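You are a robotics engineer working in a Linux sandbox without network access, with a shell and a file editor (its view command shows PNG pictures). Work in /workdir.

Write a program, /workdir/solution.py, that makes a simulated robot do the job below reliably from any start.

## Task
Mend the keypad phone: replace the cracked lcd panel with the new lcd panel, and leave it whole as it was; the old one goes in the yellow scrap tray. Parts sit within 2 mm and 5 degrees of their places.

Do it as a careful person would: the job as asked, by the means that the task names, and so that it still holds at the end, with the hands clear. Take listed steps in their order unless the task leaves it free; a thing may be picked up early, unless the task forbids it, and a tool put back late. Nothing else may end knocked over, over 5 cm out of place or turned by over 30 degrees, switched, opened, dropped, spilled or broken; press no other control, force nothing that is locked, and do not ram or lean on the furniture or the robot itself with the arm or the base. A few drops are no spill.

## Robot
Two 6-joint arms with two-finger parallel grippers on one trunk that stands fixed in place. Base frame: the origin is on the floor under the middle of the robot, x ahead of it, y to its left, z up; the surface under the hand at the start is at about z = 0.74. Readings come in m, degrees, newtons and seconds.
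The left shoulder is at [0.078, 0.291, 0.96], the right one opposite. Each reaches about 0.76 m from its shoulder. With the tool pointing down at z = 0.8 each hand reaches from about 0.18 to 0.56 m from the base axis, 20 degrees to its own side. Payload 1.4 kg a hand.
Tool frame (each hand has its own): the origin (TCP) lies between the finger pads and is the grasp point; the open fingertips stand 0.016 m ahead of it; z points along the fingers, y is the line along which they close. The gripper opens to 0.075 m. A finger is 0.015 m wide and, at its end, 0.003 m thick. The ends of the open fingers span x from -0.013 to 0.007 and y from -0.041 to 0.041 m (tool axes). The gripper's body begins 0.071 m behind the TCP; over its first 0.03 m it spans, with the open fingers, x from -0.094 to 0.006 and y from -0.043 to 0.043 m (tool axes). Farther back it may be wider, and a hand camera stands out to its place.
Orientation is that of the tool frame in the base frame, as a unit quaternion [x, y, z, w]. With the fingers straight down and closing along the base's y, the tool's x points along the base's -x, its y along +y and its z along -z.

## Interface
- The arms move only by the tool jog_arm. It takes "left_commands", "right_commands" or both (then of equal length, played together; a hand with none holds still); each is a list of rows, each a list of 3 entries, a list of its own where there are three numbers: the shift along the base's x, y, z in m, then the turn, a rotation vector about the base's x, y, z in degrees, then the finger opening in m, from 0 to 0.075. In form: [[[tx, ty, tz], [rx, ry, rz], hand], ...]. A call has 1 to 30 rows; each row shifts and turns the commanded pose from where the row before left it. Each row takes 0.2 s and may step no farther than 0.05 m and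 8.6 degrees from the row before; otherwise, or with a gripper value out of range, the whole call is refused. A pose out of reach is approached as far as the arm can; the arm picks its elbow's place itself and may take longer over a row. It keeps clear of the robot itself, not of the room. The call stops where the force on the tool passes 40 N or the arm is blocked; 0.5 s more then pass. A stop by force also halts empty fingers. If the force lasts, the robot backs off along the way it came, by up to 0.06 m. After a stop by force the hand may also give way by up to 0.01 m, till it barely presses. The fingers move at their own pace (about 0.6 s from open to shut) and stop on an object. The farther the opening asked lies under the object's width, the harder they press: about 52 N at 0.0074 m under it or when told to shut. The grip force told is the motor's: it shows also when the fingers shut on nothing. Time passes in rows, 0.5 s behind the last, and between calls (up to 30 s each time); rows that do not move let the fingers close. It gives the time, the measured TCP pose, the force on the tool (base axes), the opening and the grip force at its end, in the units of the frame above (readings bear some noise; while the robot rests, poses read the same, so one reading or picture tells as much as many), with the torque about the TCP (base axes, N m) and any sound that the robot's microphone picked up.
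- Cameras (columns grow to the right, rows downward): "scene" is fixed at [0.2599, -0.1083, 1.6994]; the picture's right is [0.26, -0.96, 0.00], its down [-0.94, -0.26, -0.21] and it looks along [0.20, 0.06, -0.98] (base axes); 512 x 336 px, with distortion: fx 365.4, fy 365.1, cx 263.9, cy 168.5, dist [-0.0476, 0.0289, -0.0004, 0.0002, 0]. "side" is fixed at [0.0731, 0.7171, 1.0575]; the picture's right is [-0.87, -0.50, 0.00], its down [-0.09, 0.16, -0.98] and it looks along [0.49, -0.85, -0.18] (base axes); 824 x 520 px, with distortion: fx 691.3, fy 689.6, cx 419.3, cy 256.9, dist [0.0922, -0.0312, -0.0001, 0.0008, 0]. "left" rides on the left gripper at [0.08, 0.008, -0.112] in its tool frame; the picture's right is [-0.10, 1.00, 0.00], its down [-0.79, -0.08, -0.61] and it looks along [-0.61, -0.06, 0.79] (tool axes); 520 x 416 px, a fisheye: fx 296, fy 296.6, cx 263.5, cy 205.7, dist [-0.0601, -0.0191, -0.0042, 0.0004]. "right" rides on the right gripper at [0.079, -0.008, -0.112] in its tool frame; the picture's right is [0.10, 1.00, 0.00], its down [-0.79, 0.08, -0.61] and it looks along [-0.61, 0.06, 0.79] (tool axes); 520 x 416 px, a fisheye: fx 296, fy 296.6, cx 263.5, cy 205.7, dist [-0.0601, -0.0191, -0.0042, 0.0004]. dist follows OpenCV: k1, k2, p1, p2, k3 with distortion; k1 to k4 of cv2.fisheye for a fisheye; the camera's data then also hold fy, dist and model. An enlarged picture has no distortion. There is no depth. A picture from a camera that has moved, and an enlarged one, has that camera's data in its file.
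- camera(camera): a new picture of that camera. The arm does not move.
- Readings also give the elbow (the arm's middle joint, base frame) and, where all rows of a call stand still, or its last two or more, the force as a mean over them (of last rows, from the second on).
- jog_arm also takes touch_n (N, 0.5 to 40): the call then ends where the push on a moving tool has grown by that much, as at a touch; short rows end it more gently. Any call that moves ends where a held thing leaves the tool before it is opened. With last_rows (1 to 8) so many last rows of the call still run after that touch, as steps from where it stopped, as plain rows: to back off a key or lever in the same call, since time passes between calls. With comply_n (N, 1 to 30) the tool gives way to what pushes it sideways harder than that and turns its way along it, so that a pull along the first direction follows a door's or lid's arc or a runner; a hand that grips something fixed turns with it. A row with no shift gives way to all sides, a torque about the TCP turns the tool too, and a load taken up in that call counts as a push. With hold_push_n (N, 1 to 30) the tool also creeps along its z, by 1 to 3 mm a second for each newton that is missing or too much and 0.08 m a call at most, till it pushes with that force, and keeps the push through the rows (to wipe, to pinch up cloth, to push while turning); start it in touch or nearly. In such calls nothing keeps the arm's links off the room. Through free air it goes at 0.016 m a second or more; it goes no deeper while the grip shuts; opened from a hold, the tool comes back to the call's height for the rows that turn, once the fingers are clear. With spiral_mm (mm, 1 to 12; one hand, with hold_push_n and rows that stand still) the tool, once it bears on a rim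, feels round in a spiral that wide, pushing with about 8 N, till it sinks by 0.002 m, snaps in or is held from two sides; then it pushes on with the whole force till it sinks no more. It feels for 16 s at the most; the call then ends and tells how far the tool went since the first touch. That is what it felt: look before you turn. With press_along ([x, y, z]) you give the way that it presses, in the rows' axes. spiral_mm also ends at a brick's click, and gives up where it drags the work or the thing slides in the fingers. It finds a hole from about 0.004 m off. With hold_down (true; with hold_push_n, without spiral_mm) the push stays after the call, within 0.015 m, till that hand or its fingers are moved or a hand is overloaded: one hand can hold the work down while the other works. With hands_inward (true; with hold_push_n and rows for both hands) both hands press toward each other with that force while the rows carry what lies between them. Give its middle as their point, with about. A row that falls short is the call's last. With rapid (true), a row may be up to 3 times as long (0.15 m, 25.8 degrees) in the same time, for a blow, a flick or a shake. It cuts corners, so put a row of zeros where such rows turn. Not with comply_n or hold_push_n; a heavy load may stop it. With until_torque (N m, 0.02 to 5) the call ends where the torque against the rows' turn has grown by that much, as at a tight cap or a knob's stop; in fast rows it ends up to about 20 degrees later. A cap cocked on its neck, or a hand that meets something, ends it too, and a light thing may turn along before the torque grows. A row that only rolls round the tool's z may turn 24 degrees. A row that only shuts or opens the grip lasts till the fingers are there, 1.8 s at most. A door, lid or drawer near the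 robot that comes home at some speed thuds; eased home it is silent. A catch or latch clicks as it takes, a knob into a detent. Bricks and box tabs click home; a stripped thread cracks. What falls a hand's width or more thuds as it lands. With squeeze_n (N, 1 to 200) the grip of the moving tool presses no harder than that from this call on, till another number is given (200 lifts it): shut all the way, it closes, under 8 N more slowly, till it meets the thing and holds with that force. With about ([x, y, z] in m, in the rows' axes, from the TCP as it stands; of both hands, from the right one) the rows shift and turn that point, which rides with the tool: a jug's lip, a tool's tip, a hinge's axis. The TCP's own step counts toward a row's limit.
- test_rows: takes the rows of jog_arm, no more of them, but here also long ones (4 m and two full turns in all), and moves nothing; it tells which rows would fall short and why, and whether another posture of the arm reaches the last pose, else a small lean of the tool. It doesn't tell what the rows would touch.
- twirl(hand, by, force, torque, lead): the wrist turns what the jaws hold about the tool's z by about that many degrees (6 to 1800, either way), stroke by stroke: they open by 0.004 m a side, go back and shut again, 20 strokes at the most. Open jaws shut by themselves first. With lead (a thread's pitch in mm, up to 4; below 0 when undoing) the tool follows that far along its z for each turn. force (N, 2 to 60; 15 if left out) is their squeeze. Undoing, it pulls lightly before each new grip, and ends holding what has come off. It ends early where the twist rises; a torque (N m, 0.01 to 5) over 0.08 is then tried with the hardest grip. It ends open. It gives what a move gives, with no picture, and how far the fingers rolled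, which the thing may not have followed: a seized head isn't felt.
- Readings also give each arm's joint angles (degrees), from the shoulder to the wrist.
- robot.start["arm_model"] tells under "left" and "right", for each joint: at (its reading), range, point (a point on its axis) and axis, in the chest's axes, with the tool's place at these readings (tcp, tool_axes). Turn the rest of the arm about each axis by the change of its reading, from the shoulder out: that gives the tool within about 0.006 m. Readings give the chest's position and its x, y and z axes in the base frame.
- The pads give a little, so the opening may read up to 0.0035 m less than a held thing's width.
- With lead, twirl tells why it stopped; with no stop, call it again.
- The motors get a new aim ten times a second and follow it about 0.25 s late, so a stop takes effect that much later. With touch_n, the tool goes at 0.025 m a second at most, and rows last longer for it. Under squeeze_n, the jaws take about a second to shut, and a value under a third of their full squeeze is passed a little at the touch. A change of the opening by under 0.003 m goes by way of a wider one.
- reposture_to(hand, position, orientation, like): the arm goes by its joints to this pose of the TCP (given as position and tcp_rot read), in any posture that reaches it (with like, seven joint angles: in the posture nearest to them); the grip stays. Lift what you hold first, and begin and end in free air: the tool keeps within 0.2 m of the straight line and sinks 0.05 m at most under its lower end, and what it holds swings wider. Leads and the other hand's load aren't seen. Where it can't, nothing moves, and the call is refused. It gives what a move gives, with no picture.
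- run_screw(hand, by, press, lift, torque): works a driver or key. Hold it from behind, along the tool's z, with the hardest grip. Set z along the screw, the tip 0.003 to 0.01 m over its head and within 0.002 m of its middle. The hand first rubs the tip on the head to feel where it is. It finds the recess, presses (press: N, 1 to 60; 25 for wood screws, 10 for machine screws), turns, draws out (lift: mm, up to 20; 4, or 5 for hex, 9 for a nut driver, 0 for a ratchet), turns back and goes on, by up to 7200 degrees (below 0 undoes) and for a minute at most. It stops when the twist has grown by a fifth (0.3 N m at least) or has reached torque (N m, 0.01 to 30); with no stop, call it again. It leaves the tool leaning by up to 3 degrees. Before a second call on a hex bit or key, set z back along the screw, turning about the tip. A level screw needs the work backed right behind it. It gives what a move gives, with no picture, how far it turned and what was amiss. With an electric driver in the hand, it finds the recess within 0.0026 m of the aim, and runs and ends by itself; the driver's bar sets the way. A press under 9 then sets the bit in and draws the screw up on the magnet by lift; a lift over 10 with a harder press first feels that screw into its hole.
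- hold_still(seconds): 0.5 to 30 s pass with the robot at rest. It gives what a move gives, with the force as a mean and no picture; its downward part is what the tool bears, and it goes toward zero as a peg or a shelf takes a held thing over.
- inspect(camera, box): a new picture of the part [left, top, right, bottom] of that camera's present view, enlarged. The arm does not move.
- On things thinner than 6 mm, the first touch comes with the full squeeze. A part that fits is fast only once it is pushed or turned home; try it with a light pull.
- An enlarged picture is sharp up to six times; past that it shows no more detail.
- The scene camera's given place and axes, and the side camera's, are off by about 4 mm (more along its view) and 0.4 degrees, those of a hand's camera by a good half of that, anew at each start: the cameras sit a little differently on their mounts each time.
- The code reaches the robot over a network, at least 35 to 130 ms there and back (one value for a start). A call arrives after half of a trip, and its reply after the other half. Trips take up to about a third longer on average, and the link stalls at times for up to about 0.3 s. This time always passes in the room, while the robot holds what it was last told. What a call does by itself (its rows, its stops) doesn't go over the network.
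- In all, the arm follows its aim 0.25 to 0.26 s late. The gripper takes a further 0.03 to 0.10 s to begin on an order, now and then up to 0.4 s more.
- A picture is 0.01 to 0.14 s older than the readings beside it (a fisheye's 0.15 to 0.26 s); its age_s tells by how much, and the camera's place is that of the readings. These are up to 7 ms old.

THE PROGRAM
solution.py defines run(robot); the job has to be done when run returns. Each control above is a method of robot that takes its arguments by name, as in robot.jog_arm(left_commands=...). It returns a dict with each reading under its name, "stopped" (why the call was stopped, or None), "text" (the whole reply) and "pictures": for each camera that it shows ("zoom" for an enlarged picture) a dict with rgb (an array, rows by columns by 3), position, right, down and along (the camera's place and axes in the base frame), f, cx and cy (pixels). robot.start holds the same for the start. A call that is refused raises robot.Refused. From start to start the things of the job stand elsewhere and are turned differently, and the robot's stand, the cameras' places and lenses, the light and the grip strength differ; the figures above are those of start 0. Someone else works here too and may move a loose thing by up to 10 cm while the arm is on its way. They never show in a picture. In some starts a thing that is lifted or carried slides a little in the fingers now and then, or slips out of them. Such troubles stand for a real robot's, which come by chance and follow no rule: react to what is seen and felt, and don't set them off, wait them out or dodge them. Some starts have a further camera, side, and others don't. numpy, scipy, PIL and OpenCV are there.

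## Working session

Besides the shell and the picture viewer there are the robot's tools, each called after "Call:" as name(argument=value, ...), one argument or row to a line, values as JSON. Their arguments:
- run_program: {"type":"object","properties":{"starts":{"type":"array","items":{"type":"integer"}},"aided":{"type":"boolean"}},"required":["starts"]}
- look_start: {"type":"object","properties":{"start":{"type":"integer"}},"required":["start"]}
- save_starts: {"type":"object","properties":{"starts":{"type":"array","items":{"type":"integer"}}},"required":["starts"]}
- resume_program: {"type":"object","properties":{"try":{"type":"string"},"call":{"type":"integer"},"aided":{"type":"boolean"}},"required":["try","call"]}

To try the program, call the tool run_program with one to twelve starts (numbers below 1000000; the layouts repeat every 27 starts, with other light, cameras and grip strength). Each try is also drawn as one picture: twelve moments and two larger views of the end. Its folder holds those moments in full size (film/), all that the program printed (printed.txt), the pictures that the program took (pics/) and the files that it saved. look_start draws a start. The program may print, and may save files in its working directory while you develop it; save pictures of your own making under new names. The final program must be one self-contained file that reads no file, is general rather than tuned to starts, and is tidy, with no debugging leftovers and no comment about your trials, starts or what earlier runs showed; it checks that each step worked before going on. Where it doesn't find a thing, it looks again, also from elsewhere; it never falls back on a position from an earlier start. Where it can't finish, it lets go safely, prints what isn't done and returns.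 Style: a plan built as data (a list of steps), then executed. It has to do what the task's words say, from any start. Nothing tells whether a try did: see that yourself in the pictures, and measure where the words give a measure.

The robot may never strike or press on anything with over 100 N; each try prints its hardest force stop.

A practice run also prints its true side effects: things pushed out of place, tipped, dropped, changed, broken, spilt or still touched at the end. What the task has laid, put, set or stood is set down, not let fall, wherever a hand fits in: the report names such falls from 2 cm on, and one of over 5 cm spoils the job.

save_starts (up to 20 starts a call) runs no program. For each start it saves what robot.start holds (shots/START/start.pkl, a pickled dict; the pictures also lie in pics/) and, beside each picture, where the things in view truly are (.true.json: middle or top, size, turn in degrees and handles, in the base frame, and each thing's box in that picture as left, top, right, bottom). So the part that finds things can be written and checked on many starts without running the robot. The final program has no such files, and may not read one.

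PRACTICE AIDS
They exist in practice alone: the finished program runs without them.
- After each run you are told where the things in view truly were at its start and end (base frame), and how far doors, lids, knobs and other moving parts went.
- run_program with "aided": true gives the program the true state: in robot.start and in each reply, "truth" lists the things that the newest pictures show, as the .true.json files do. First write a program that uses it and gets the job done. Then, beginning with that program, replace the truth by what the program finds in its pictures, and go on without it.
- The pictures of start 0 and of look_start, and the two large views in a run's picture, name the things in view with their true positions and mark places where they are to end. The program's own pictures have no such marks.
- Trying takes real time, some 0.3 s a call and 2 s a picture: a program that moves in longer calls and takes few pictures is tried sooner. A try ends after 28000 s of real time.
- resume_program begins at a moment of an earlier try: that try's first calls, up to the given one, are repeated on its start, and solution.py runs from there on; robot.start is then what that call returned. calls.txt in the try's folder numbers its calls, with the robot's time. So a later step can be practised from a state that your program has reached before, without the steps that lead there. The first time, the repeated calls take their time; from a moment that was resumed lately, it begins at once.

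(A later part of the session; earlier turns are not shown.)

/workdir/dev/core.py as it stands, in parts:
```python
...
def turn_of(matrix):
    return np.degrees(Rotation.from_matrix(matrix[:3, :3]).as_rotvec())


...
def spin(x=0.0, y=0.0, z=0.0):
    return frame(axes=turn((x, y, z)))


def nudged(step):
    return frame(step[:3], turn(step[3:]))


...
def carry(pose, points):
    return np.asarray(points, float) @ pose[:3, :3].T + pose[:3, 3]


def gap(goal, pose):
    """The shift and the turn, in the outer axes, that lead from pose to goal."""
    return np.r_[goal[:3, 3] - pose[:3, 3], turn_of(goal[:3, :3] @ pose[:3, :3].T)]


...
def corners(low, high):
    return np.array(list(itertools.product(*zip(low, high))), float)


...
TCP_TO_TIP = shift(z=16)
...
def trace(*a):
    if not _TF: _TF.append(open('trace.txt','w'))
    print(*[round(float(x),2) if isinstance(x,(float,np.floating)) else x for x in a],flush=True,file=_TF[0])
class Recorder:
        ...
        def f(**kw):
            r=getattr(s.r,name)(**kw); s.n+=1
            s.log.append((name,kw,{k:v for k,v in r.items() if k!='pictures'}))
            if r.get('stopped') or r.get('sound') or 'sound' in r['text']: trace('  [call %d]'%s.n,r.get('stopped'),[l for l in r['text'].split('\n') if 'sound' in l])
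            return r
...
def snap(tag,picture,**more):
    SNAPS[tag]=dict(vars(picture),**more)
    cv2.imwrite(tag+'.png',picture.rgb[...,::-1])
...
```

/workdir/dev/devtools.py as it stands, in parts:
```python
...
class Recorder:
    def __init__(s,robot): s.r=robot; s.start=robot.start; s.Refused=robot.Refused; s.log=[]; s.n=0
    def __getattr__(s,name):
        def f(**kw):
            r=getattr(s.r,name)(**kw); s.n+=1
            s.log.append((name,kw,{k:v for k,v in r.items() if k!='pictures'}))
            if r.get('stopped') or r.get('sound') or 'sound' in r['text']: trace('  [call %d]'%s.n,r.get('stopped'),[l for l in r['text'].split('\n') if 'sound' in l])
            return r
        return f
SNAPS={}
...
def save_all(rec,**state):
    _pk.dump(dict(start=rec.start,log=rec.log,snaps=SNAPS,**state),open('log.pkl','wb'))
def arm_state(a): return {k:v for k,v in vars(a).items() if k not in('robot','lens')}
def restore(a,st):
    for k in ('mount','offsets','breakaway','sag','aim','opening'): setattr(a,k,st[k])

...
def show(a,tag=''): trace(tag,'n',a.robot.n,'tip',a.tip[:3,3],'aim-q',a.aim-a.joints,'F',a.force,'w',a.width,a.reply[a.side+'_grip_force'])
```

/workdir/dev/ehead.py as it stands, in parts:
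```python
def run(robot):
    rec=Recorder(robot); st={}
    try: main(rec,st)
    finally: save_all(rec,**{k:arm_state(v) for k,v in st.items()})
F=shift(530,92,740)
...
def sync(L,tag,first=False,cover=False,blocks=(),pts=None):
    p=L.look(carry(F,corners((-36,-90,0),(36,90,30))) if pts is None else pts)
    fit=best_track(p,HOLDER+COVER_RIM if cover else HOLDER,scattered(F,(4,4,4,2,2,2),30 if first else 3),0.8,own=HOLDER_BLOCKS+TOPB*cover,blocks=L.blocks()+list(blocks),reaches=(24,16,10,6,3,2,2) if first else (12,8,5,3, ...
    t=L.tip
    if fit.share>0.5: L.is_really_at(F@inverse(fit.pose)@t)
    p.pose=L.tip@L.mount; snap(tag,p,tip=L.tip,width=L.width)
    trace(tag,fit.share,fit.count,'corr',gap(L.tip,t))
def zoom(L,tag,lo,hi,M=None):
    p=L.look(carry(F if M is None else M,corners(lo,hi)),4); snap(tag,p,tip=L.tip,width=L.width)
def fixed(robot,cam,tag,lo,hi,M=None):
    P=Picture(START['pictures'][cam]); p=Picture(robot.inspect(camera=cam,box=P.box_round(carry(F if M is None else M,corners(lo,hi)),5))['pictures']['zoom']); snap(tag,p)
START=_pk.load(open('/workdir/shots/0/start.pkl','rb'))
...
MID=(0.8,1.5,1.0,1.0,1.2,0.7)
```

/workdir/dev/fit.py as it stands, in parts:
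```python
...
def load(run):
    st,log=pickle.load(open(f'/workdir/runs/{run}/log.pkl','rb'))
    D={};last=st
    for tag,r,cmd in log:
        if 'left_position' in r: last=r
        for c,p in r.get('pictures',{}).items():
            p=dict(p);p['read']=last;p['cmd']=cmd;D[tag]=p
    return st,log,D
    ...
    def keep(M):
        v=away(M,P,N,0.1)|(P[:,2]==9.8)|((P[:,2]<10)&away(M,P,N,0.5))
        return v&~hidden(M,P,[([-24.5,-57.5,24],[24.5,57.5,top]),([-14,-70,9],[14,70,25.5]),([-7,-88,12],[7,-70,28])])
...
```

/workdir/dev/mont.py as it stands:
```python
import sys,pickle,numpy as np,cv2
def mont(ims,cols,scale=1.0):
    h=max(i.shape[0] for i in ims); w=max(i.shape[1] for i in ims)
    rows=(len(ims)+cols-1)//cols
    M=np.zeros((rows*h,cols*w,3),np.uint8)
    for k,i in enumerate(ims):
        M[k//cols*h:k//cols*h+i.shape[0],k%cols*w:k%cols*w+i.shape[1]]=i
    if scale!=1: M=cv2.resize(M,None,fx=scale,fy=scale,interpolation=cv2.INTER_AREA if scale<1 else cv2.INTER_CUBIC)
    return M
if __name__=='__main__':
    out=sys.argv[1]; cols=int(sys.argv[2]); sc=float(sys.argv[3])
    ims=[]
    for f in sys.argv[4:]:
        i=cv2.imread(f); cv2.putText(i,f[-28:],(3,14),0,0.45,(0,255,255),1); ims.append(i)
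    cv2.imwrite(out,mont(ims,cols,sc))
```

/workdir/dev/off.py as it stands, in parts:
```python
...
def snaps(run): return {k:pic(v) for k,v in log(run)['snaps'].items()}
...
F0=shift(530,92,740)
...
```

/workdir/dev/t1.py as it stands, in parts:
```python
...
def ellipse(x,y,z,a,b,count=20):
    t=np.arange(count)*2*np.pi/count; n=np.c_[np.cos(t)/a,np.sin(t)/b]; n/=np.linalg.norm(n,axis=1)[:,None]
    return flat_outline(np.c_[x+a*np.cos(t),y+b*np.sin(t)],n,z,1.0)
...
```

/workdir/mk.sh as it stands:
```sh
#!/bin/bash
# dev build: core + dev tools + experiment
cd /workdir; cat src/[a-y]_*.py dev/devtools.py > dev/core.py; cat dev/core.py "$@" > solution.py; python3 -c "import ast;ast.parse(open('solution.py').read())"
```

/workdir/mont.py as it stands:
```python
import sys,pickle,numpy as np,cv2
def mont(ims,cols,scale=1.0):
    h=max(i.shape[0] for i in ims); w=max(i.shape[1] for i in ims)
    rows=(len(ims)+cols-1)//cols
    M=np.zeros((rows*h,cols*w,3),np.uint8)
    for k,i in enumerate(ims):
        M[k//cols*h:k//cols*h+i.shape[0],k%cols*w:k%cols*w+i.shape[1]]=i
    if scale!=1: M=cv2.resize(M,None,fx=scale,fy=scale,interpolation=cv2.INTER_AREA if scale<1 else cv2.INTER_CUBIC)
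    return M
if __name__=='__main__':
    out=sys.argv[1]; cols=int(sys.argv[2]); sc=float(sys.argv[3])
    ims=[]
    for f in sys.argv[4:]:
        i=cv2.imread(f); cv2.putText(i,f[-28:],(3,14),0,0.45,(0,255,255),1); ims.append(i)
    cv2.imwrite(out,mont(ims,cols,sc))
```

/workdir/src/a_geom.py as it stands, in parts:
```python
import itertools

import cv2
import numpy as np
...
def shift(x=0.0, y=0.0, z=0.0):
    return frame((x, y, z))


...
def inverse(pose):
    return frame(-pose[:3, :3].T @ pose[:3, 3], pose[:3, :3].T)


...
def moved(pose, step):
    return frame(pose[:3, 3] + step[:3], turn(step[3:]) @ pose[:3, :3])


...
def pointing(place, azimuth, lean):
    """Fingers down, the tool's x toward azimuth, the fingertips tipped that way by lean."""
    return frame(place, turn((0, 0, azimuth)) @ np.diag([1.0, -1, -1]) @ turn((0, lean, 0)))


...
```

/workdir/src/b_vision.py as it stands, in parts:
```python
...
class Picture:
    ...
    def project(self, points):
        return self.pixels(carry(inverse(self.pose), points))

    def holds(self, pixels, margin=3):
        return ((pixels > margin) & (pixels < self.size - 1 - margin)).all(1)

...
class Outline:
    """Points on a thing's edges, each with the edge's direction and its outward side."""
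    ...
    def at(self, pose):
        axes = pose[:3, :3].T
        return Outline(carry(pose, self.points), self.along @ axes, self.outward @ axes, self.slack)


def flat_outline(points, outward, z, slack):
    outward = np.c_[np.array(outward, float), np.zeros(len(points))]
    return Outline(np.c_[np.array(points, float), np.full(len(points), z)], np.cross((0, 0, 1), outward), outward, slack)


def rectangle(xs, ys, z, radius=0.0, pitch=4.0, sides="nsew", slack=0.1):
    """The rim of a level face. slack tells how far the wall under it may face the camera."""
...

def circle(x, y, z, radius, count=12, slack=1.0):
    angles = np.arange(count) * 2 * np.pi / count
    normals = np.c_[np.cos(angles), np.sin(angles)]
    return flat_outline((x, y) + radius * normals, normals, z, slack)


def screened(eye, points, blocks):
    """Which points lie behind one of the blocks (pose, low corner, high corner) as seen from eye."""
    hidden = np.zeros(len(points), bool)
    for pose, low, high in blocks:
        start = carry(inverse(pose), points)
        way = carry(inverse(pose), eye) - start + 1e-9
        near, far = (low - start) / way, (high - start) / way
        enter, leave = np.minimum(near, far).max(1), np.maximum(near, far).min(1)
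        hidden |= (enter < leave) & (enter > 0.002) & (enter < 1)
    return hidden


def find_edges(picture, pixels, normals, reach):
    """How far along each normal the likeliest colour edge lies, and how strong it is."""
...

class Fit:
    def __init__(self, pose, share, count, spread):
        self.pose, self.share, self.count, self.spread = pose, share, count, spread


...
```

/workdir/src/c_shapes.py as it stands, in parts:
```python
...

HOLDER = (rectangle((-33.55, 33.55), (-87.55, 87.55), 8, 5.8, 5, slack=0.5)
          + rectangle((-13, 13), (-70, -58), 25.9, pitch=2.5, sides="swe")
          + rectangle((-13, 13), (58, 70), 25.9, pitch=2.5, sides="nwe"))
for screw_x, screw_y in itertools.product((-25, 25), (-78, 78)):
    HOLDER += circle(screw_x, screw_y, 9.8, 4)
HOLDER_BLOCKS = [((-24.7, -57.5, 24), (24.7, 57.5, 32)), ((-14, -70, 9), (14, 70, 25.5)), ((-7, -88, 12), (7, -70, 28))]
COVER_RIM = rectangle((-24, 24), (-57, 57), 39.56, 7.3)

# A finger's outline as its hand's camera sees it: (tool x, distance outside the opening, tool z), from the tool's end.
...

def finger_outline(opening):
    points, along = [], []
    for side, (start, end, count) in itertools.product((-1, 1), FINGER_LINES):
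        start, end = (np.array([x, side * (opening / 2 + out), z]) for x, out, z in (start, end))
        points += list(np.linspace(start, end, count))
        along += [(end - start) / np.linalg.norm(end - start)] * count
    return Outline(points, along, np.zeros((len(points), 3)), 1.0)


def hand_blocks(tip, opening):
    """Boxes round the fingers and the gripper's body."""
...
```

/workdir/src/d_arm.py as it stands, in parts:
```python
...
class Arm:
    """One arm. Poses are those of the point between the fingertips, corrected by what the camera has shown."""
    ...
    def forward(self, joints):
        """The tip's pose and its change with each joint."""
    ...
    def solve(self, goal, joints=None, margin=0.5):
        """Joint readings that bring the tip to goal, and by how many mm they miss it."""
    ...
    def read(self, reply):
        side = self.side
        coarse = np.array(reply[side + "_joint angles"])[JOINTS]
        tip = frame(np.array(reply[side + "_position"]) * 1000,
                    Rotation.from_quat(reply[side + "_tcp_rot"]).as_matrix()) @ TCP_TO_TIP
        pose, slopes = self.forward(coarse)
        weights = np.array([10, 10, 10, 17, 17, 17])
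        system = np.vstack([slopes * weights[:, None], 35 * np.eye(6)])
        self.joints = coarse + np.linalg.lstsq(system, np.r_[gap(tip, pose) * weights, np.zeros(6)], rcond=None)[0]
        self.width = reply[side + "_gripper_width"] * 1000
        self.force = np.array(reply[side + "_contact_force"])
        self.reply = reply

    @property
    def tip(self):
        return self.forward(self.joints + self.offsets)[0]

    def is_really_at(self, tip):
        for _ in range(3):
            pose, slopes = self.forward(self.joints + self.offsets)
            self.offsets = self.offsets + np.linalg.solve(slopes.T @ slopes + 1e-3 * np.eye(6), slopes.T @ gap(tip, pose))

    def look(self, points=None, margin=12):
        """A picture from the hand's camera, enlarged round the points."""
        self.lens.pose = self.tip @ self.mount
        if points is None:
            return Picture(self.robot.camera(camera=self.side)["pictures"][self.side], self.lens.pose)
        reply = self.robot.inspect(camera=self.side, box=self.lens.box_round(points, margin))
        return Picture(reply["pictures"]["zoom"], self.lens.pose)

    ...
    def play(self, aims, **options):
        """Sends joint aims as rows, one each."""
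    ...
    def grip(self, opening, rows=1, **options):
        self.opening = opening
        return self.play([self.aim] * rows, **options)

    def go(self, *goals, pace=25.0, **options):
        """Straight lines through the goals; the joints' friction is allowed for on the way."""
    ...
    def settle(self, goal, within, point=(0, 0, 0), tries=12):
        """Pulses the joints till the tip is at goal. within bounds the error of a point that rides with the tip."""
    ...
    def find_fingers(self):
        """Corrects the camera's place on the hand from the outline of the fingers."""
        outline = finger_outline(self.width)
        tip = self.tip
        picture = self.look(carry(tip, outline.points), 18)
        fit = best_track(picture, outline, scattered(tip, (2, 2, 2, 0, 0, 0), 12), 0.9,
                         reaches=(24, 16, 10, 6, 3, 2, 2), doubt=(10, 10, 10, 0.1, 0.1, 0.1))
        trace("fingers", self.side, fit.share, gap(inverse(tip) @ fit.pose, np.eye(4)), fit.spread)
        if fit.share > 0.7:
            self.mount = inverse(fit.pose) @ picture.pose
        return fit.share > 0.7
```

View /workdir/v/m.jpg

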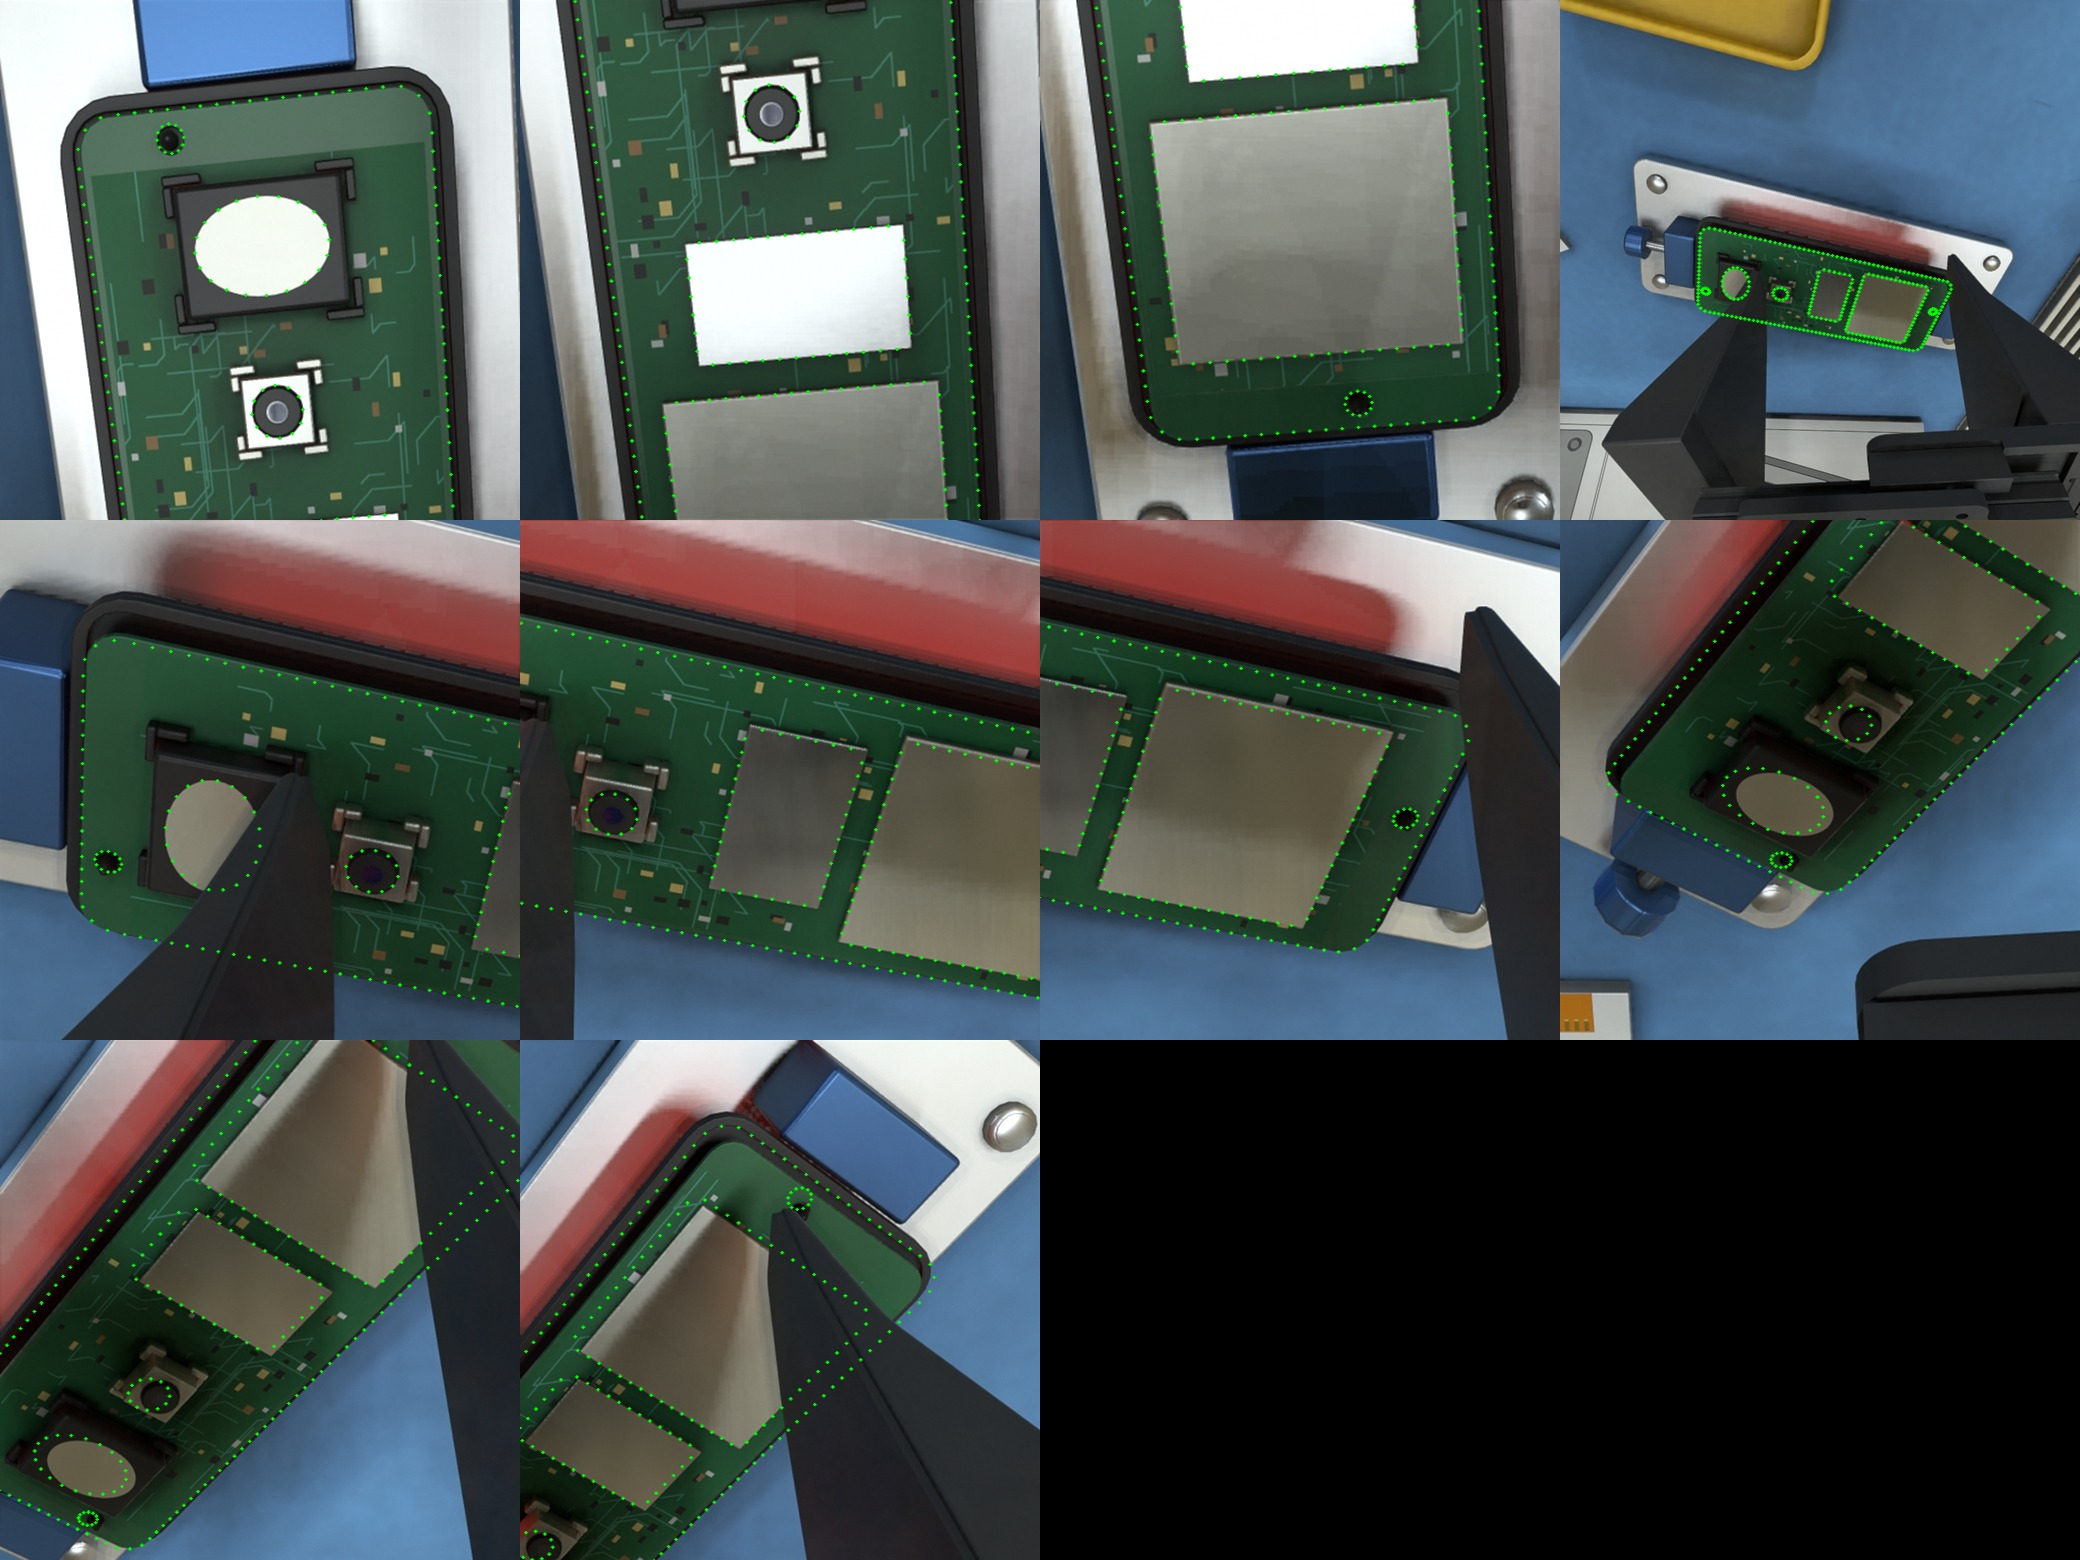

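```bash
cd /workdir && cat runs/012_start0/calls.txt | cut -c1-150 | sed -n '1,4p;24,70p'
```

```text
1 2.0 s jog_arm
2 2.1 s inspect
3 7.5 s jog_arm
4 7.6 s inspect
24 26.9 s jog_arm
25 27.9 s jog_arm
26 28.0 s inspect
27 28.1 s inspect
28 29.0 s jog_arm
29 32.0 s jog_arm
30 32.0 s camera
31 32.1 s inspect
32 32.2 s inspect
33 34.1 s jog_arm
34 34.1 s inspect
35 35.6 s jog_arm
36 37.2 s jog_arm
37 38.6 s jog_arm
38 38.7 s inspect
39 40.5 s jog_arm
40 40.6 s inspect
41 42.2 s jog_arm
42 44.8 s jog_arm
43 44.9 s inspect
44 45.0 s inspect
45 45.1 s inspect
46 45.2 s inspect
47 46.8 s jog_arm
48 46.9 s inspect
49 47.0 s inspect
50 47.1 s inspect
51 47.2 s inspect
52 49.4 s jog_arm
53 49.5 s inspect
54 49.6 s inspect
55 49.7 s inspect
56 49.8 s inspect
57 54.1 s jog_arm
58 54.2 s inspect
59 54.3 s inspect
60 54.4 s inspect
61 54.5 s inspect
62 58.8 s jog_arm
63 58.9 s inspect
64 59.5 s inspect
65 59.6 s inspect
66 59.6 s inspect
```

```bash
cd /workdir && python3 - <<'EOF'
import re
s=open('src/d_arm.py').read()
s=s.replace('''        self.lens.pose = self.tip @ self.mount
        if points is None:''','''        self.lens.pose = self.tip @ self.mount
        time.sleep(0.25 * self.moved)
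        self.moved = False
        if points is None:''')
s=s.replace("        self.reply = reply\n","        self.reply, self.moved = reply, True\n")
open('src/d_arm.py','w').write(s)
s=open('src/a_geom.py').read()
s=s.replace("import itertools\n","import itertools\nimport time\n")
open('src/a_geom.py','w').write(s)
s=open('dev/devtools.py').read()
s=s.replace("s.log=[]; s.n=0","s.log=[]; s.n=0; s.arms={}; s.states={}; s.extra={}")
s=s.replace("            r=getattr(s.r,name)(**kw); s.n+=1","            s.keep()\n            r=getattr(s.r,name)(**kw); s.n+=1")
s=s.replace("    def __getattr__(s,name):","""    def keep(s): s.states[s.n]=_pk.dumps(({k:{a:b for a,b in arm_state(v).items() if a!='reply'} for k,v in s.arms.items()},s.extra))
    def __getattr__(s,name):""")
s=s.replace("    _pk.dump(dict(start=rec.start,log=rec.log,snaps=SNAPS,**state)","    rec.keep(); _pk.dump(dict(start=rec.start,log=rec.log,snaps=SNAPS,states=rec.states,**state)")
s+='''
def resume(robot,run,call):
    import glob
    d=_pk.load(open(glob.glob('/workdir/runs/%s*/log.pkl'%run)[0],'rb')); robot.start=d['start']; robot.n=call
    arms,extra=_pk.loads(d['states'][call]); robot.extra.update(extra); out=[]
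    for k,side in (('L','left'),('R','right')):
        a=Arm(robot,side); a.__dict__.update(arms.get(k,{})); robot.arms[k]=a; out.append(a)
    return out
'''
open('dev/devtools.py','w').write(s)
s=open('dev/ehead.py').read()
s=s.replace("rec=Recorder(robot); st={}","rec=Recorder(robot); st=rec.arms")
open('dev/ehead.py','w').write(s)
EOF
cat > dev/e4.py <<'EOF'
def main(robot,st):
    robot.start=START; robot.n=56
    L=st['L']=Arm(robot,'left'); R=st['R']=Arm(robot,'right')
    d=_pk.load(open('/workdir/runs/012_start0/log.pkl','rb')); restore(L,d['L'])
    P=L.forward(L.aim)[0]@inverse(TCP_TO_TIP)
    for name,kw,r in d['log'][56-27:][::-1]:
        if name=='jog_arm':
            for row in kw['left_commands'][::-1]: P=moved(P,-np.r_[np.array(row[0])*1000,row[1]])
    off=L.offsets; L.offsets=0*off; L.read(d['log'][52-28][2]); L.aim,e=L.solve(P@TCP_TO_TIP); L.offsets=off
    L.opening=56; L.play([L.aim]); show(L,'resumed'); sync(L,'a',True)
    fixed(robot,'side','sa',(-25,-58,24),(25,-10,34)); fixed(robot,'side','sc',(-25,30,24),(25,58,34))
    G=F@pointing((0,-2,27.8),270,1)
    L.go(shift(z=15)@G,pace=10); L.settle(shift(z=15)@G,MID); sync(L,'b')
    L.go(shift(z=2)@G,pace=6); L.settle(shift(z=1)@G,MID); sync(L,'c'); L.settle(G,(0.5,0.8,0.4,0.6,0.6,0.5)); sync(L,'c2'); show(L,'at')
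    fixed(robot,'side','s0',(-30,-15,20),(-15,15,40))
    L.grip(0,6,squeeze_n=15); show(L,'gripped'); sync(L,'d')
    fixed(robot,'side','s1',(-30,-15,20),(-15,15,40))
    t=L.tip
    for k in range(1,9):
        q,_=L.solve(shift(z=5*k)@t); L.play([q,q]); show(L,'lift')
        if L.tip[2,3]>t[2,3]+12: break
    sync(L,'e'); fixed(robot,'side','s2',(-30,-60,20),(30,60,60))
EOF
./mk.sh dev/ehead.py dev/e4.py
```

```text
(no output)
```

Call:
resume_program(
  try="012_start0",
  call=56,
)

```text
start 0: the program ran to its end; ended at 78 s after 32 calls; force stops 0; side effects: kp front is still touched; picture: runs/013_start0/film.png
truly, at the start (base frame, m): new lcd panel middle [0.549, -0.059, 0.742], turned -57.0 degrees; front housing middle [0.53, 0.092, 0.768], turned -90.0 degrees; rear housing middle [0.53, 0.092, 0.772], turned -90.0 degrees; red back cover middle [0.53, 0.092, 0.777], turned -90.0 degrees; scrap tray top [0.396, 0.026, 0.744], turned 2.0 degrees; yellow scrap tray middle [0.396, 0.026, 0.752], turned 2.0 degrees; purple cell middle [0.455, -0.233, 0.772], turned 98.0 degrees; purple cell middle [0.505, -0.233, 0.772], turned -90.0 degrees; purple cell middle [0.455, -0.283, 0.772], turned 145.0 degrees; purple cell middle [0.505, -0.283, 0.772], turned -43.0 degrees; purple cell middle [0.455, -0.333, 0.772], turned -168.0 degrees; purple cell middle [0.505, -0.333, 0.772], turned 4.0 degrees; purple cell middle [0.455, -0.383, 0.772], turned -121.0 degrees; purple cell middle [0.505, -0.383, 0.772], turned 51.0 degrees; blue control board middle [0.59, -0.308, 0.755], turned -92.0 degrees
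truly, at the end (base frame, m): new lcd panel middle [0.549, -0.059, 0.742], turned -57.0 degrees; green main board middle [0.53, 0.092, 0.771], turned -90.0 degrees; tiny loudspeaker middle [0.53, 0.054, 0.772], turned -90.0 degrees; camera module middle [0.53, 0.073, 0.773], turned -90.0 degrees; front housing middle [0.53, 0.092, 0.768], turned -90.0 degrees; rear housing middle [0.474, 0.281, 0.753], turned -90.0 degrees; red back cover middle [0.474, 0.281, 0.758], turned -90.0 degrees; cracked lcd panel middle [0.53, 0.068, 0.767], turned -90.0 degrees; scrap tray top [0.396, 0.026, 0.744], turned 2.0 degrees; yellow scrap tray middle [0.396, 0.026, 0.752], turned 2.0 degrees; leaflet middle [0.769, -0.001, 0.873], turned -79.0 degrees; purple cell middle [0.455, -0.233, 0.772], turned 98.0 degrees; purple cell middle [0.505, -0.233, 0.772], turned -90.0 degrees; purple cell middle [0.455, -0.283, 0.772], turned 145.0 degrees; purple cell middle [0.505, -0.283, 0.772], turned -43.0 degrees; purple cell middle [0.455, -0.333, 0.772], turned -168.0 degrees
```

```bash
cd /workdir/runs/013_start0; cat trace.txt; python3 ../../mont.py ../../v/m.jpg 3 0.8 sa.png sc.png s0.png s1.png s2.png d.png
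```

```text
resumed n 57 tip [541.27  92.34 802.89] aim-q [ 0.23  0.76 -0.84 -0.28 -0.30  0.11] F [ 1.40  0.00 -0.20] w 55.6 0.0
a 0.54 97 corr [-11.99  -3.27  17.82  -2.07   0.42   0.19]
   pulse [-0.12  0.06 -1.47  0.22  0.22  0.21] [ 0.07  0.00  0.29 -0.27  0.19  0.30] [ 0.04  0.03  0.81 -0.50  0.37  0.31]
   pulse [ 1.48 -1.46  2.63 -0.24  0.02 -0.06] [ 0.00  0.00 -0.52  0.21 -0.27 -0.05] [-0.07 -0.00 -0.88  0.33 -0.41 -0.09]
   pulse [-1.36  0.27 -1.65  0.33  0.41 -0.04] [0.11 0.00 0.28 0.00 0.28 0.12] [ 0.07  0.01  0.30 -0.02  0.31  0.20]
b 0.49 70 corr [ 0.00  0.00  0.00  0.00  0.00 -0.00]
   pulse [ 1.88 -1.68  1.90 -0.33 -0.52 -0.20] [ 0.07  0.00 -0.43  0.00 -0.09 -0.10] [ 0.08  0.04 -1.11  0.07 -0.09 -0.09]
   pulse [-3.02  1.08 -2.89  0.09  0.39 -0.03] [0.00 0.00 0.59 0.00 0.00 0.00] [ 0.05  0.03 -0.02 -0.09 -0.01  0.09]
   pulse [-3.27  1.66 -2.76  0.12  0.46 -0.07] [-0.05  0.00  0.62  0.00  0.00 -0.18] [-0.14  0.02  1.19 -0.02 -0.00 -0.08]
   pulse [ 2.43 -1.59  2.79 -0.27 -0.65 -0.13] [ 0.00  0.00 -0.54  0.00 -0.22 -0.17] [-0.04 -0.05 -0.30 -0.07 -0.22 -0.20]
c 0.4 50 corr [0.00 0.00 0.00 0.00 0.00 0.00]
   pulse [ 0.65 -0.55 -0.19  0.08 -0.33  0.03] [ 0.12  0.00  0.00 -0.18  0.23  0.15] [ 0.09  0.01 -0.01 -0.32  0.21  0.07]
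   pulse [-0.70  0.07 -0.11 -0.01  0.05  0.06] [0.00 0.00 0.00 0.16 0.00 0.00] [-0.00  0.02 -0.09  0.20 -0.01  0.01]
c2 0.52 61 corr [-1.18 -0.18 -8.47  2.06 -5.47 -0.42]
at n 74 tip [529.05  89.88 759.59] aim-q [ 0.00 -0.02  0.09 -0.05  0.01 -0.01] F [ 0.00  0.10 -0.60] w 55.6 0.0
gripped n 76 tip [529.98  89.38 759.86] aim-q [-0.06 -0.00  0.09  0.16 -0.10 -0.12] F [ 2.10 -0.70 -0.40] w 47.9 13.8
d 0.53 43 corr [ 0.14  0.13 -8.74 -0.16  5.32  0.11]
lift n 79 tip [529.80  89.96 751.37] aim-q [ 0.03 -0.38 -0.36  0.64 -0.00 -0.10] F [-1.90  0.10 -1.30] w 47.9 14.0
lift n 80 tip [529.33  90.42 751.44] aim-q [ 0.07 -0.80 -0.69  1.24  0.01 -0.10] F [-1.30 -0.50 -3.20] w 47.9 14.1
lift n 81 tip [528.77  90.65 751.76] aim-q [ 0.07 -1.13 -1.13  1.90  0.00 -0.10] F [-3.30  1.20 -5.90] w 47.9 13.6
lift n 82 tip [528.86  90.77 752.33] aim-q [ 0.08 -1.46 -1.52  2.63 -0.02 -0.10] F [-2.90  0.60 -6.80] w 47.9 14.3
lift n 83 tip [528.82  90.96 752.63] aim-q [ 0.09 -1.80 -1.96  3.37 -0.02 -0.10] F [-3.50  0.60 -9.10] w 47.9 14.2
lift n 84 tip [528.68  90.77 752.78] aim-q [ 0.07 -2.11 -2.47  4.20 -0.01 -0.10] F [ -4.40   0.40 -10.60] w 47.9 13.6
lift n 85 tip [528.71  91.02 753.28] aim-q [ 0.09 -2.40 -2.96  4.94 -0.02 -0.09] F [ -4.60   0.50 -12.60] w 47.9 14.5
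lift n 86 tip [528.77  91.45 753.64] aim-q [ 0.07 -2.69 -3.43  5.64 -0.21 -0.21] F [ -4.30  -0.50 -14.90] w 47.9 13.9
e 0.49 40 corr [ 0.00  0.00  0.00 -0.00  0.00 -0.00]
```

View /workdir/v/m.jpg

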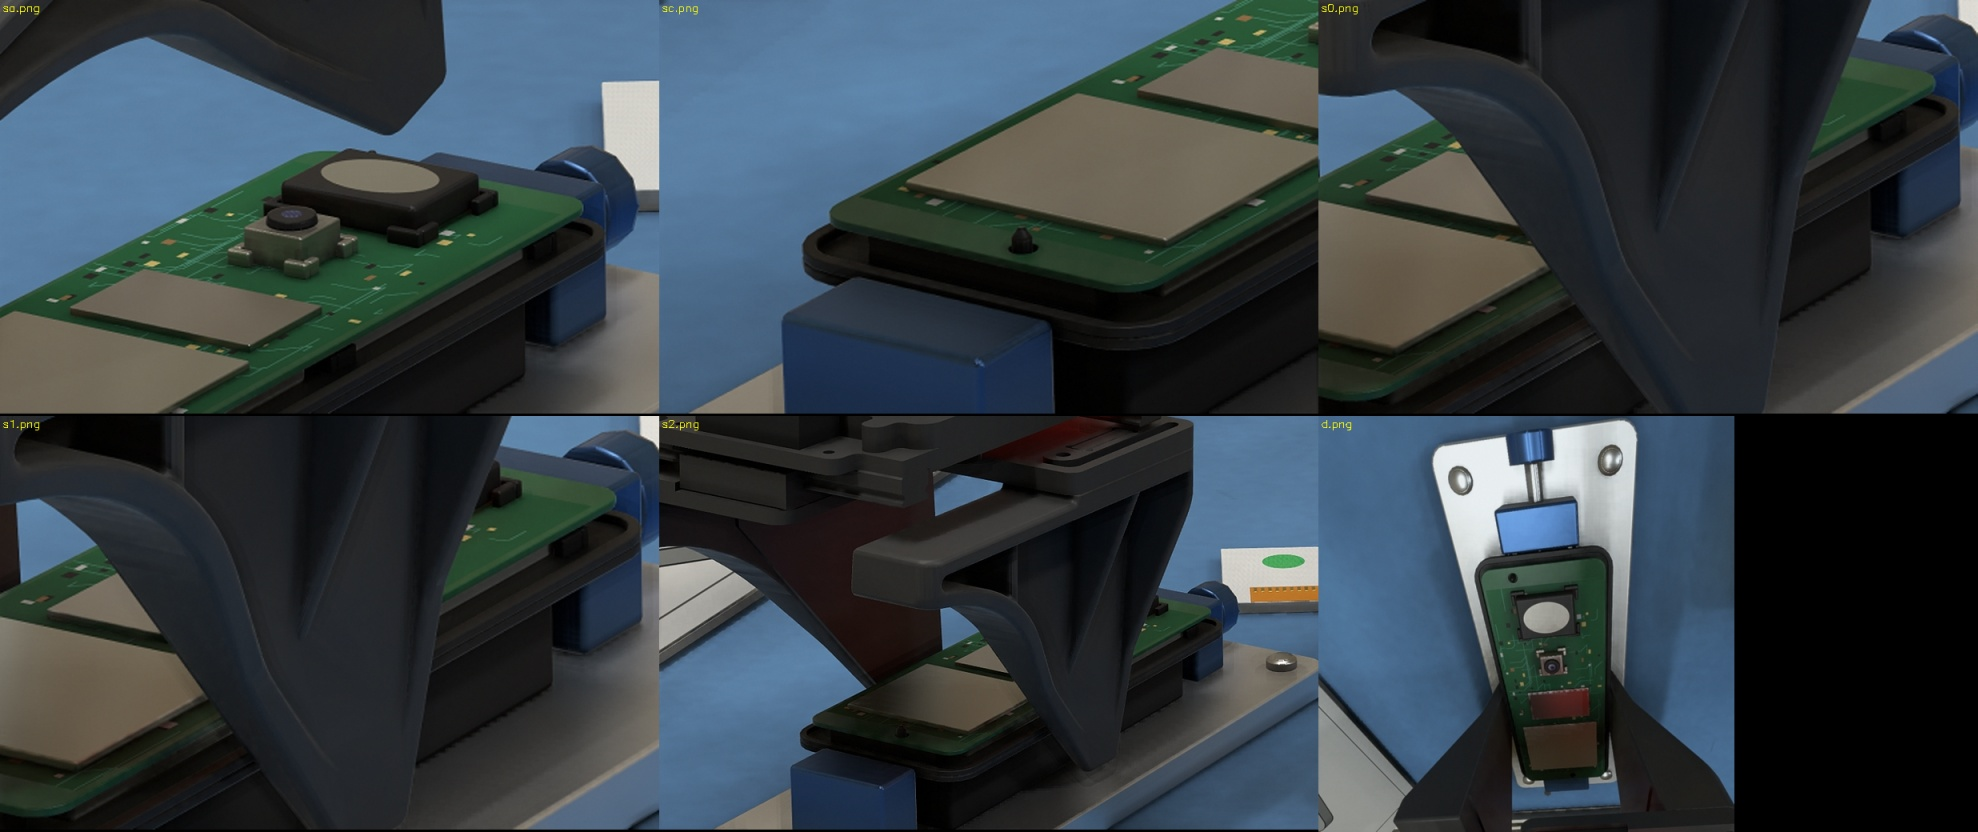

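```bash
cd /workdir && python3 - <<'EOF'
s=open('src/b_vision.py').read()
i=s.index('class Fit:')
s=s[:i]+'''class Shape:
    """An outline and the boxes (low corner, high corner) of the same thing that can hide parts of it."""

    def __init__(self, outline, boxes=()):
        self.outline, self.boxes = outline, list(boxes)

    def __add__(self, other):
        return Shape(self.outline + other.outline, self.boxes + other.boxes)

    def blocks(self, pose):
        return [(pose, low, high) for low, high in self.boxes]

    def seen(self, picture, pose, blocks):
        """The outline's points that show in the picture, their pixels and the edges' normals there."""
        placed, eye = self.outline.at(pose), picture.pose[:3, 3]
        sight = eye - placed.points
        facing = (sight * placed.outward).sum(1) / np.linalg.norm(sight, axis=1)
        pixels = picture.project(placed.points)
        shown = (facing < placed.slack) & picture.holds(pixels) & ~screened(eye, placed.points, [*blocks, *self.blocks(pose)])
        tangents = picture.project(placed.points + 0.05 * placed.along) - pixels
        normals = tangents[:, ::-1] * (1, -1) / (np.linalg.norm(tangents, axis=1)[:, None] + 1e-9)
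        return self.outline.points[shown], pixels[shown], normals[shown]


class Fit:
    """A pose, the share and count of outline points that lie on edges, and the pose's uncertainty."""

    def __init__(self, pose, share=0.0, count=0, spread=np.full(6, 99.0)):
        self.pose, self.share, self.count, self.spread = pose, share, count, spread


LOOSE = (30, 30, 30, 15, 15, 15)


def track(picture, shape, pose, reaches=(12, 8, 5, 3, 2, 2), blocks=(), doubt=LOOSE, prior=None):
    """Fits a shape to the picture's edges, starting from pose. doubt is how far it may be from prior."""
    prior = pose if prior is None else prior
    view = inverse(picture.pose)
    firmness = 0.5 / np.array(doubt, float)
    for reach in reaches:
        points, pixels, normals = shape.seen(picture, pose, blocks)
        if len(points) < 8:
            return Fit(pose)
        offsets, strength = find_edges(picture, pixels, normals, reach)
        edges = pixels + normals * offsets[:, None]

        def misfit(trial):
            return ((picture.pixels(carry(view @ trial, points)) - edges) * normals).sum(1)

        errors = misfit(pose)
        slopes = np.array([(misfit(pose @ nudged(0.01 * axis)) - errors) / 0.01 for axis in np.eye(6)]).T
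        away = inverse(prior) @ pose
        away = np.r_[away[:3, 3], turn_of(away)]
        step = np.zeros(6)
        for scale in np.geomspace(reach, max(0.3, reach / 6), 6):
            weights = (strength > 3) / (1 + ((errors + slopes @ step) / scale) ** 2)
            normal = slopes.T @ (slopes * weights[:, None]) + np.diag(firmness ** 2)
            step = -np.linalg.solve(normal, slopes.T @ (weights * errors) + firmness ** 2 * away)
        pose = pose @ nudged(step)
    good = (np.abs(misfit(pose)) < 0.7) & (strength > 3)
    return Fit(pose, good.mean(), good.sum(), 0.5 * np.sqrt(np.diag(np.linalg.inv(normal))))


def edge_field(picture, blur):
    """For each pixel, the cosine and sine of twice the edge normal's angle, scaled by how clear the edge is."""
    image = cv2.GaussianBlur(picture.rgb.astype(np.float32), (0, 0), 1.0)
    gx, gy = (cv2.Sobel(image, -1, *order, scale=1 / 8) for order in ((1, 0), (0, 1)))
    xx, yy, xy = ((a * b).sum(2) for a, b in ((gx, gx), (gy, gy), (gx, gy)))
    return cv2.GaussianBlur(np.dstack([xx - yy, 2 * xy]) / (xx + yy + 25)[..., None], (0, 0), blur)


def sweep(picture, shape, poses, span, blocks=(), keep=4):
    """The level shifts of the poses, up to span, that lay the outline best on the picture's edges."""
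    scale = picture.focal[0] / np.linalg.norm(poses[0][:3, 3] - picture.pose[:3, 3])
    pitch = max(3 / scale, span / 20)
    field = edge_field(picture, 0.7 * pitch * scale)
    steps = np.arange(-round(span / pitch), round(span / pitch) + 1) * pitch
    shifts = np.array([(x, y, 0) for x in steps for y in steps])
    found = []
    for pose in poses:
        points, _, normals = shape.seen(picture, pose, blocks)
        if len(points) < 8:
            continue
        pixels = picture.project((carry(pose, points) + shifts[:, None]).reshape(-1, 3)).reshape(len(shifts), -1, 2)
        values = cv2.remap(field, *np.moveaxis(pixels.astype(np.float32), 2, 0), cv2.INTER_LINEAR)
        doubled = np.c_[normals[:, 0] ** 2 - normals[:, 1] ** 2, 2 * normals[:, 0] * normals[:, 1]]
        scores = (values * doubled).sum(2).mean(1).reshape(len(steps), -1).astype(np.float32)
        peaks = np.flatnonzero(scores >= cv2.dilate(scores, np.ones((3, 3))))
        found += [(scores.flat[peak], shift(*shifts[peak]) @ pose) for peak in peaks]
    return [pose for _, pose in sorted(found, key=lambda item: -item[0])[:keep]]


def locate(picture, shape, pose, span, turns=(0,), lifts=(0,), blocks=(), doubt=LOOSE, keep=4, enough=0.85):
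    """The best fit of a shape within span of pose, also tried at those turns about its z and those heights."""
    guesses = [shift(z=lift) @ pose @ spin(z=angle) for angle in turns for lift in lifts]
    best = Fit(pose)
    for guess in sweep(picture, shape, guesses, span, blocks, keep):
        fit = track(picture, shape, guess, blocks=blocks, doubt=doubt)
        fit = track(picture, shape, fit.pose, (4, 2, 2), blocks, doubt, guess)
        if fit.count > best.count:
            best = fit
        if best.share > enough:
            break
    return best
'''
open('src/b_vision.py','w').write(s)
s=open('src/c_shapes.py').read()
s=s.replace('''HOLDER = (rectangle((-33.55, 33.55), (-87.55, 87.55), 8, 5.8, 5, slack=0.5)
          + rectangle((-13, 13), (-70, -58), 25.9, pitch=2.5, sides="swe")
          + rectangle((-13, 13), (58, 70), 25.9, pitch=2.5, sides="nwe"))
for screw_x, screw_y in itertools.product((-25, 25), (-78, 78)):
    HOLDER += circle(screw_x, screw_y, 9.8, 4)
HOLDER_BLOCKS = [((-24.7, -57.5, 24), (24.7, 57.5, 32)), ((-14, -70, 9), (14, 70, 25.5)), ((-7, -88, 12), (7, -70, 28))]
COVER_RIM = rectangle((-24, 24), (-57, 57), 39.56, 7.3)
''','''HOLDER = Shape(rectangle((-33.55, 33.55), (-87.55, 87.55), 8, 5.8, 5, slack=0.5)
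               + rectangle((-13, 13), (-70, -58), 25.9, pitch=2.5, sides="swe")
               + rectangle((-13, 13), (58, 70), 25.9, pitch=2.5, sides="nwe")
               + circle(-25, -78, 9.8, 4) + circle(25, -78, 9.8, 4) + circle(-25, 78, 9.8, 4) + circle(25, 78, 9.8, 4),
               [((-24.3, -57.3, 23), (24.3, 57.3, 26.5)), ((-12.8, -69.8, 9), (12.8, 69.8, 25.5)), ((-7, -88, 12), (7, -70, 28))])
STACK = Shape(rectangle((-24, 24), (-57, 57), 39.56, 7.3), [((-24.2, -57.2, 27), (24.2, 57.2, 39.4))])
BOARD = Shape(rectangle((-21.2, 21.2), (-54.4, 54.4), 30, 4.5, slack=0.3)
              + rectangle((-14.05, 11.9), (-4.7, 10.15), 31, pitch=2.5, slack=0.3)
              + rectangle((-17.05, 16.8), (14.3, 44.1), 31, pitch=3, slack=0.3) + ellipse(0, -38, 34.2, 8.05, 5.55, 20),
              [((-21.2, -54.4, 28.8), (21.2, 54.4, 29.8))])
''')
s=s.replace("    return Outline(points, along, np.zeros((len(points), 3)), 1.0)","    return Shape(Outline(points, along, np.zeros((len(points), 3)), 1.0))").replace("def finger_outline","def finger_shape")
open('src/c_shapes.py','w').write(s)
s=open('src/b_vision.py').read()
a=s.index('def circle('); b=s.index('def screened')
s=s[:a]+'''def ellipse(x, y, z, a, b, count=12):
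    angles = np.arange(count) * 2 * np.pi / count
    round_ = np.c_[np.cos(angles), np.sin(angles)]
    normals = round_ / (a, b)
    return flat_outline((x, y) + round_ * (a, b), normals / np.linalg.norm(normals, axis=1)[:, None], z, 1.0)


def circle(x, y, z, radius, count=12):
    return ellipse(x, y, z, radius, radius, count)


'''+s[b:]
open('src/b_vision.py','w').write(s)
s=open('src/d_arm.py').read()
a=s.index('        outline = finger_outline'); b=s.index('        trace("fingers"')
s=s[:a]+'''        fingers, tip = finger_shape(self.width), self.tip
        picture = self.look(carry(tip, fingers.outline.points), 18)
        fit = locate(picture, fingers, tip, 8, lifts=(0, -3, 3), doubt=(10, 10, 10, 0.1, 0.1, 0.1), keep=6, enough=0.9)
'''+s[b:]
open('src/d_arm.py','w').write(s)
s=open('dev/ehead.py').read()
a=s.index('TOPB'); b=s.index('def zoom')
s=s[:a]+'''def sync(L,tag,span=5,shape=HOLDER,blocks=()):
    p=L.look(carry(F,corners((-36,-90,0),(36,90,30))))
    fit=locate(p,shape,F,span,lifts=(0,-8,8) if span>8 else (0,),blocks=L.blocks()+list(blocks))
    t=L.tip
    if fit.share>0.7: L.is_really_at(F@inverse(fit.pose)@t)
    p.pose=L.tip@L.mount; snap(tag,p,tip=L.tip,width=L.width)
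    trace(tag,fit.share,fit.count,'corr',gap(L.tip,t),'sp',fit.spread)
    assert fit.share>0.7
'''+s[b:]
open('dev/ehead.py','w').write(s)
EOF
./mk.sh dev/ehead.py; cd dev; python3 -c "
from off import *
import time
S=snaps('013')
for k in ('a','b','c','c2','d','e'):
  for sh,n in ((HOLDER,'H'),(HOLDER+BOARD,'HB')):
    t=time.time(); f=locate(S[k],sh,F0,25,lifts=(0,-8,8,16),blocks=hand_blocks(S[k].tip,S[k].width))
    print(k,n,round(f.share,2),f.count,(F0@inverse(f.pose)@S[k].tip)[:3,3]-F0[:3,3],gap(f.pose,F0),f.spread,round(time.time()-t,2))
"
```

```text
a H 0.93 167 [-3.58  3.73 61.48] [ 2.63 -8.84 19.39 -2.05  0.23  0.21] [0.03 0.04 0.08 0.09 0.13 0.02] 0.11
a HB 0.93 325 [-3.56  3.76 61.53] [ 2.62 -8.84 19.34 -2.02  0.21  0.22] [0.03 0.02 0.06 0.05 0.07 0.02] 0.17
b H 0.95 143 [-0.45  5.82 25.88] [ 0.47 -8.14 17.04 -1.95  0.32  0.47] [0.03 0.03 0.06 0.05 0.10 0.02] 0.11
b HB 0.92 274 [-0.39  5.68 25.78] [ 0.44 -8.07 17.16 -2.11  0.23  0.49] [0.03 0.03 0.05 0.04 0.07 0.02] 0.19
c H 0.94 120 [-2.05  5.04 11.30] [ 1.39 -6.85 16.87 -1.97  0.31  0.52] [0.03 0.02 0.06 0.04 0.10 0.02] 0.09
c HB 0.89 243 [-1.98  4.94 11.13] [ 1.34 -6.77 17.05 -2.11  0.24  0.55] [0.03 0.02 0.05 0.04 0.07 0.02] 0.16
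c2 H 0.95 123 [-1.13  5.34 11.26] [ 1.19 -7.45  8.47  0.08 -5.20 -0.04] [0.03 0.02 0.06 0.04 0.10 0.02] 0.1
c2 HB 0.91 249 [-1.07  5.24 11.09] [ 1.13 -7.37  8.65 -0.08 -5.26 -0.03] [0.03 0.03 0.05 0.04 0.07 0.02] 0.19
d H 0.95 115 [ 0.11  5.26 11.22] [-0.02 -7.77 -0.10 -0.05  0.14  0.02] [0.04 0.02 0.07 0.05 0.10 0.03] 0.09
d HB 0.88 233 [ 0.18  5.15 11.04] [-0.09 -7.69  0.10 -0.22  0.16  0.07] [0.03 0.02 0.05 0.04 0.07 0.03] 0.16
e H 0.95 117 [ 0.05  5.40 11.53] [-1.35 -5.97  2.12 -0.09  0.41  0.15] [0.04 0.02 0.07 0.05 0.11 0.03] 0.09
e HB 0.88 236 [ 0.15  5.29 11.26] [-1.44 -5.89  2.40 -0.24  0.42  0.23] [0.03 0.02 0.05 0.04 0.08 0.03] 0.15
```

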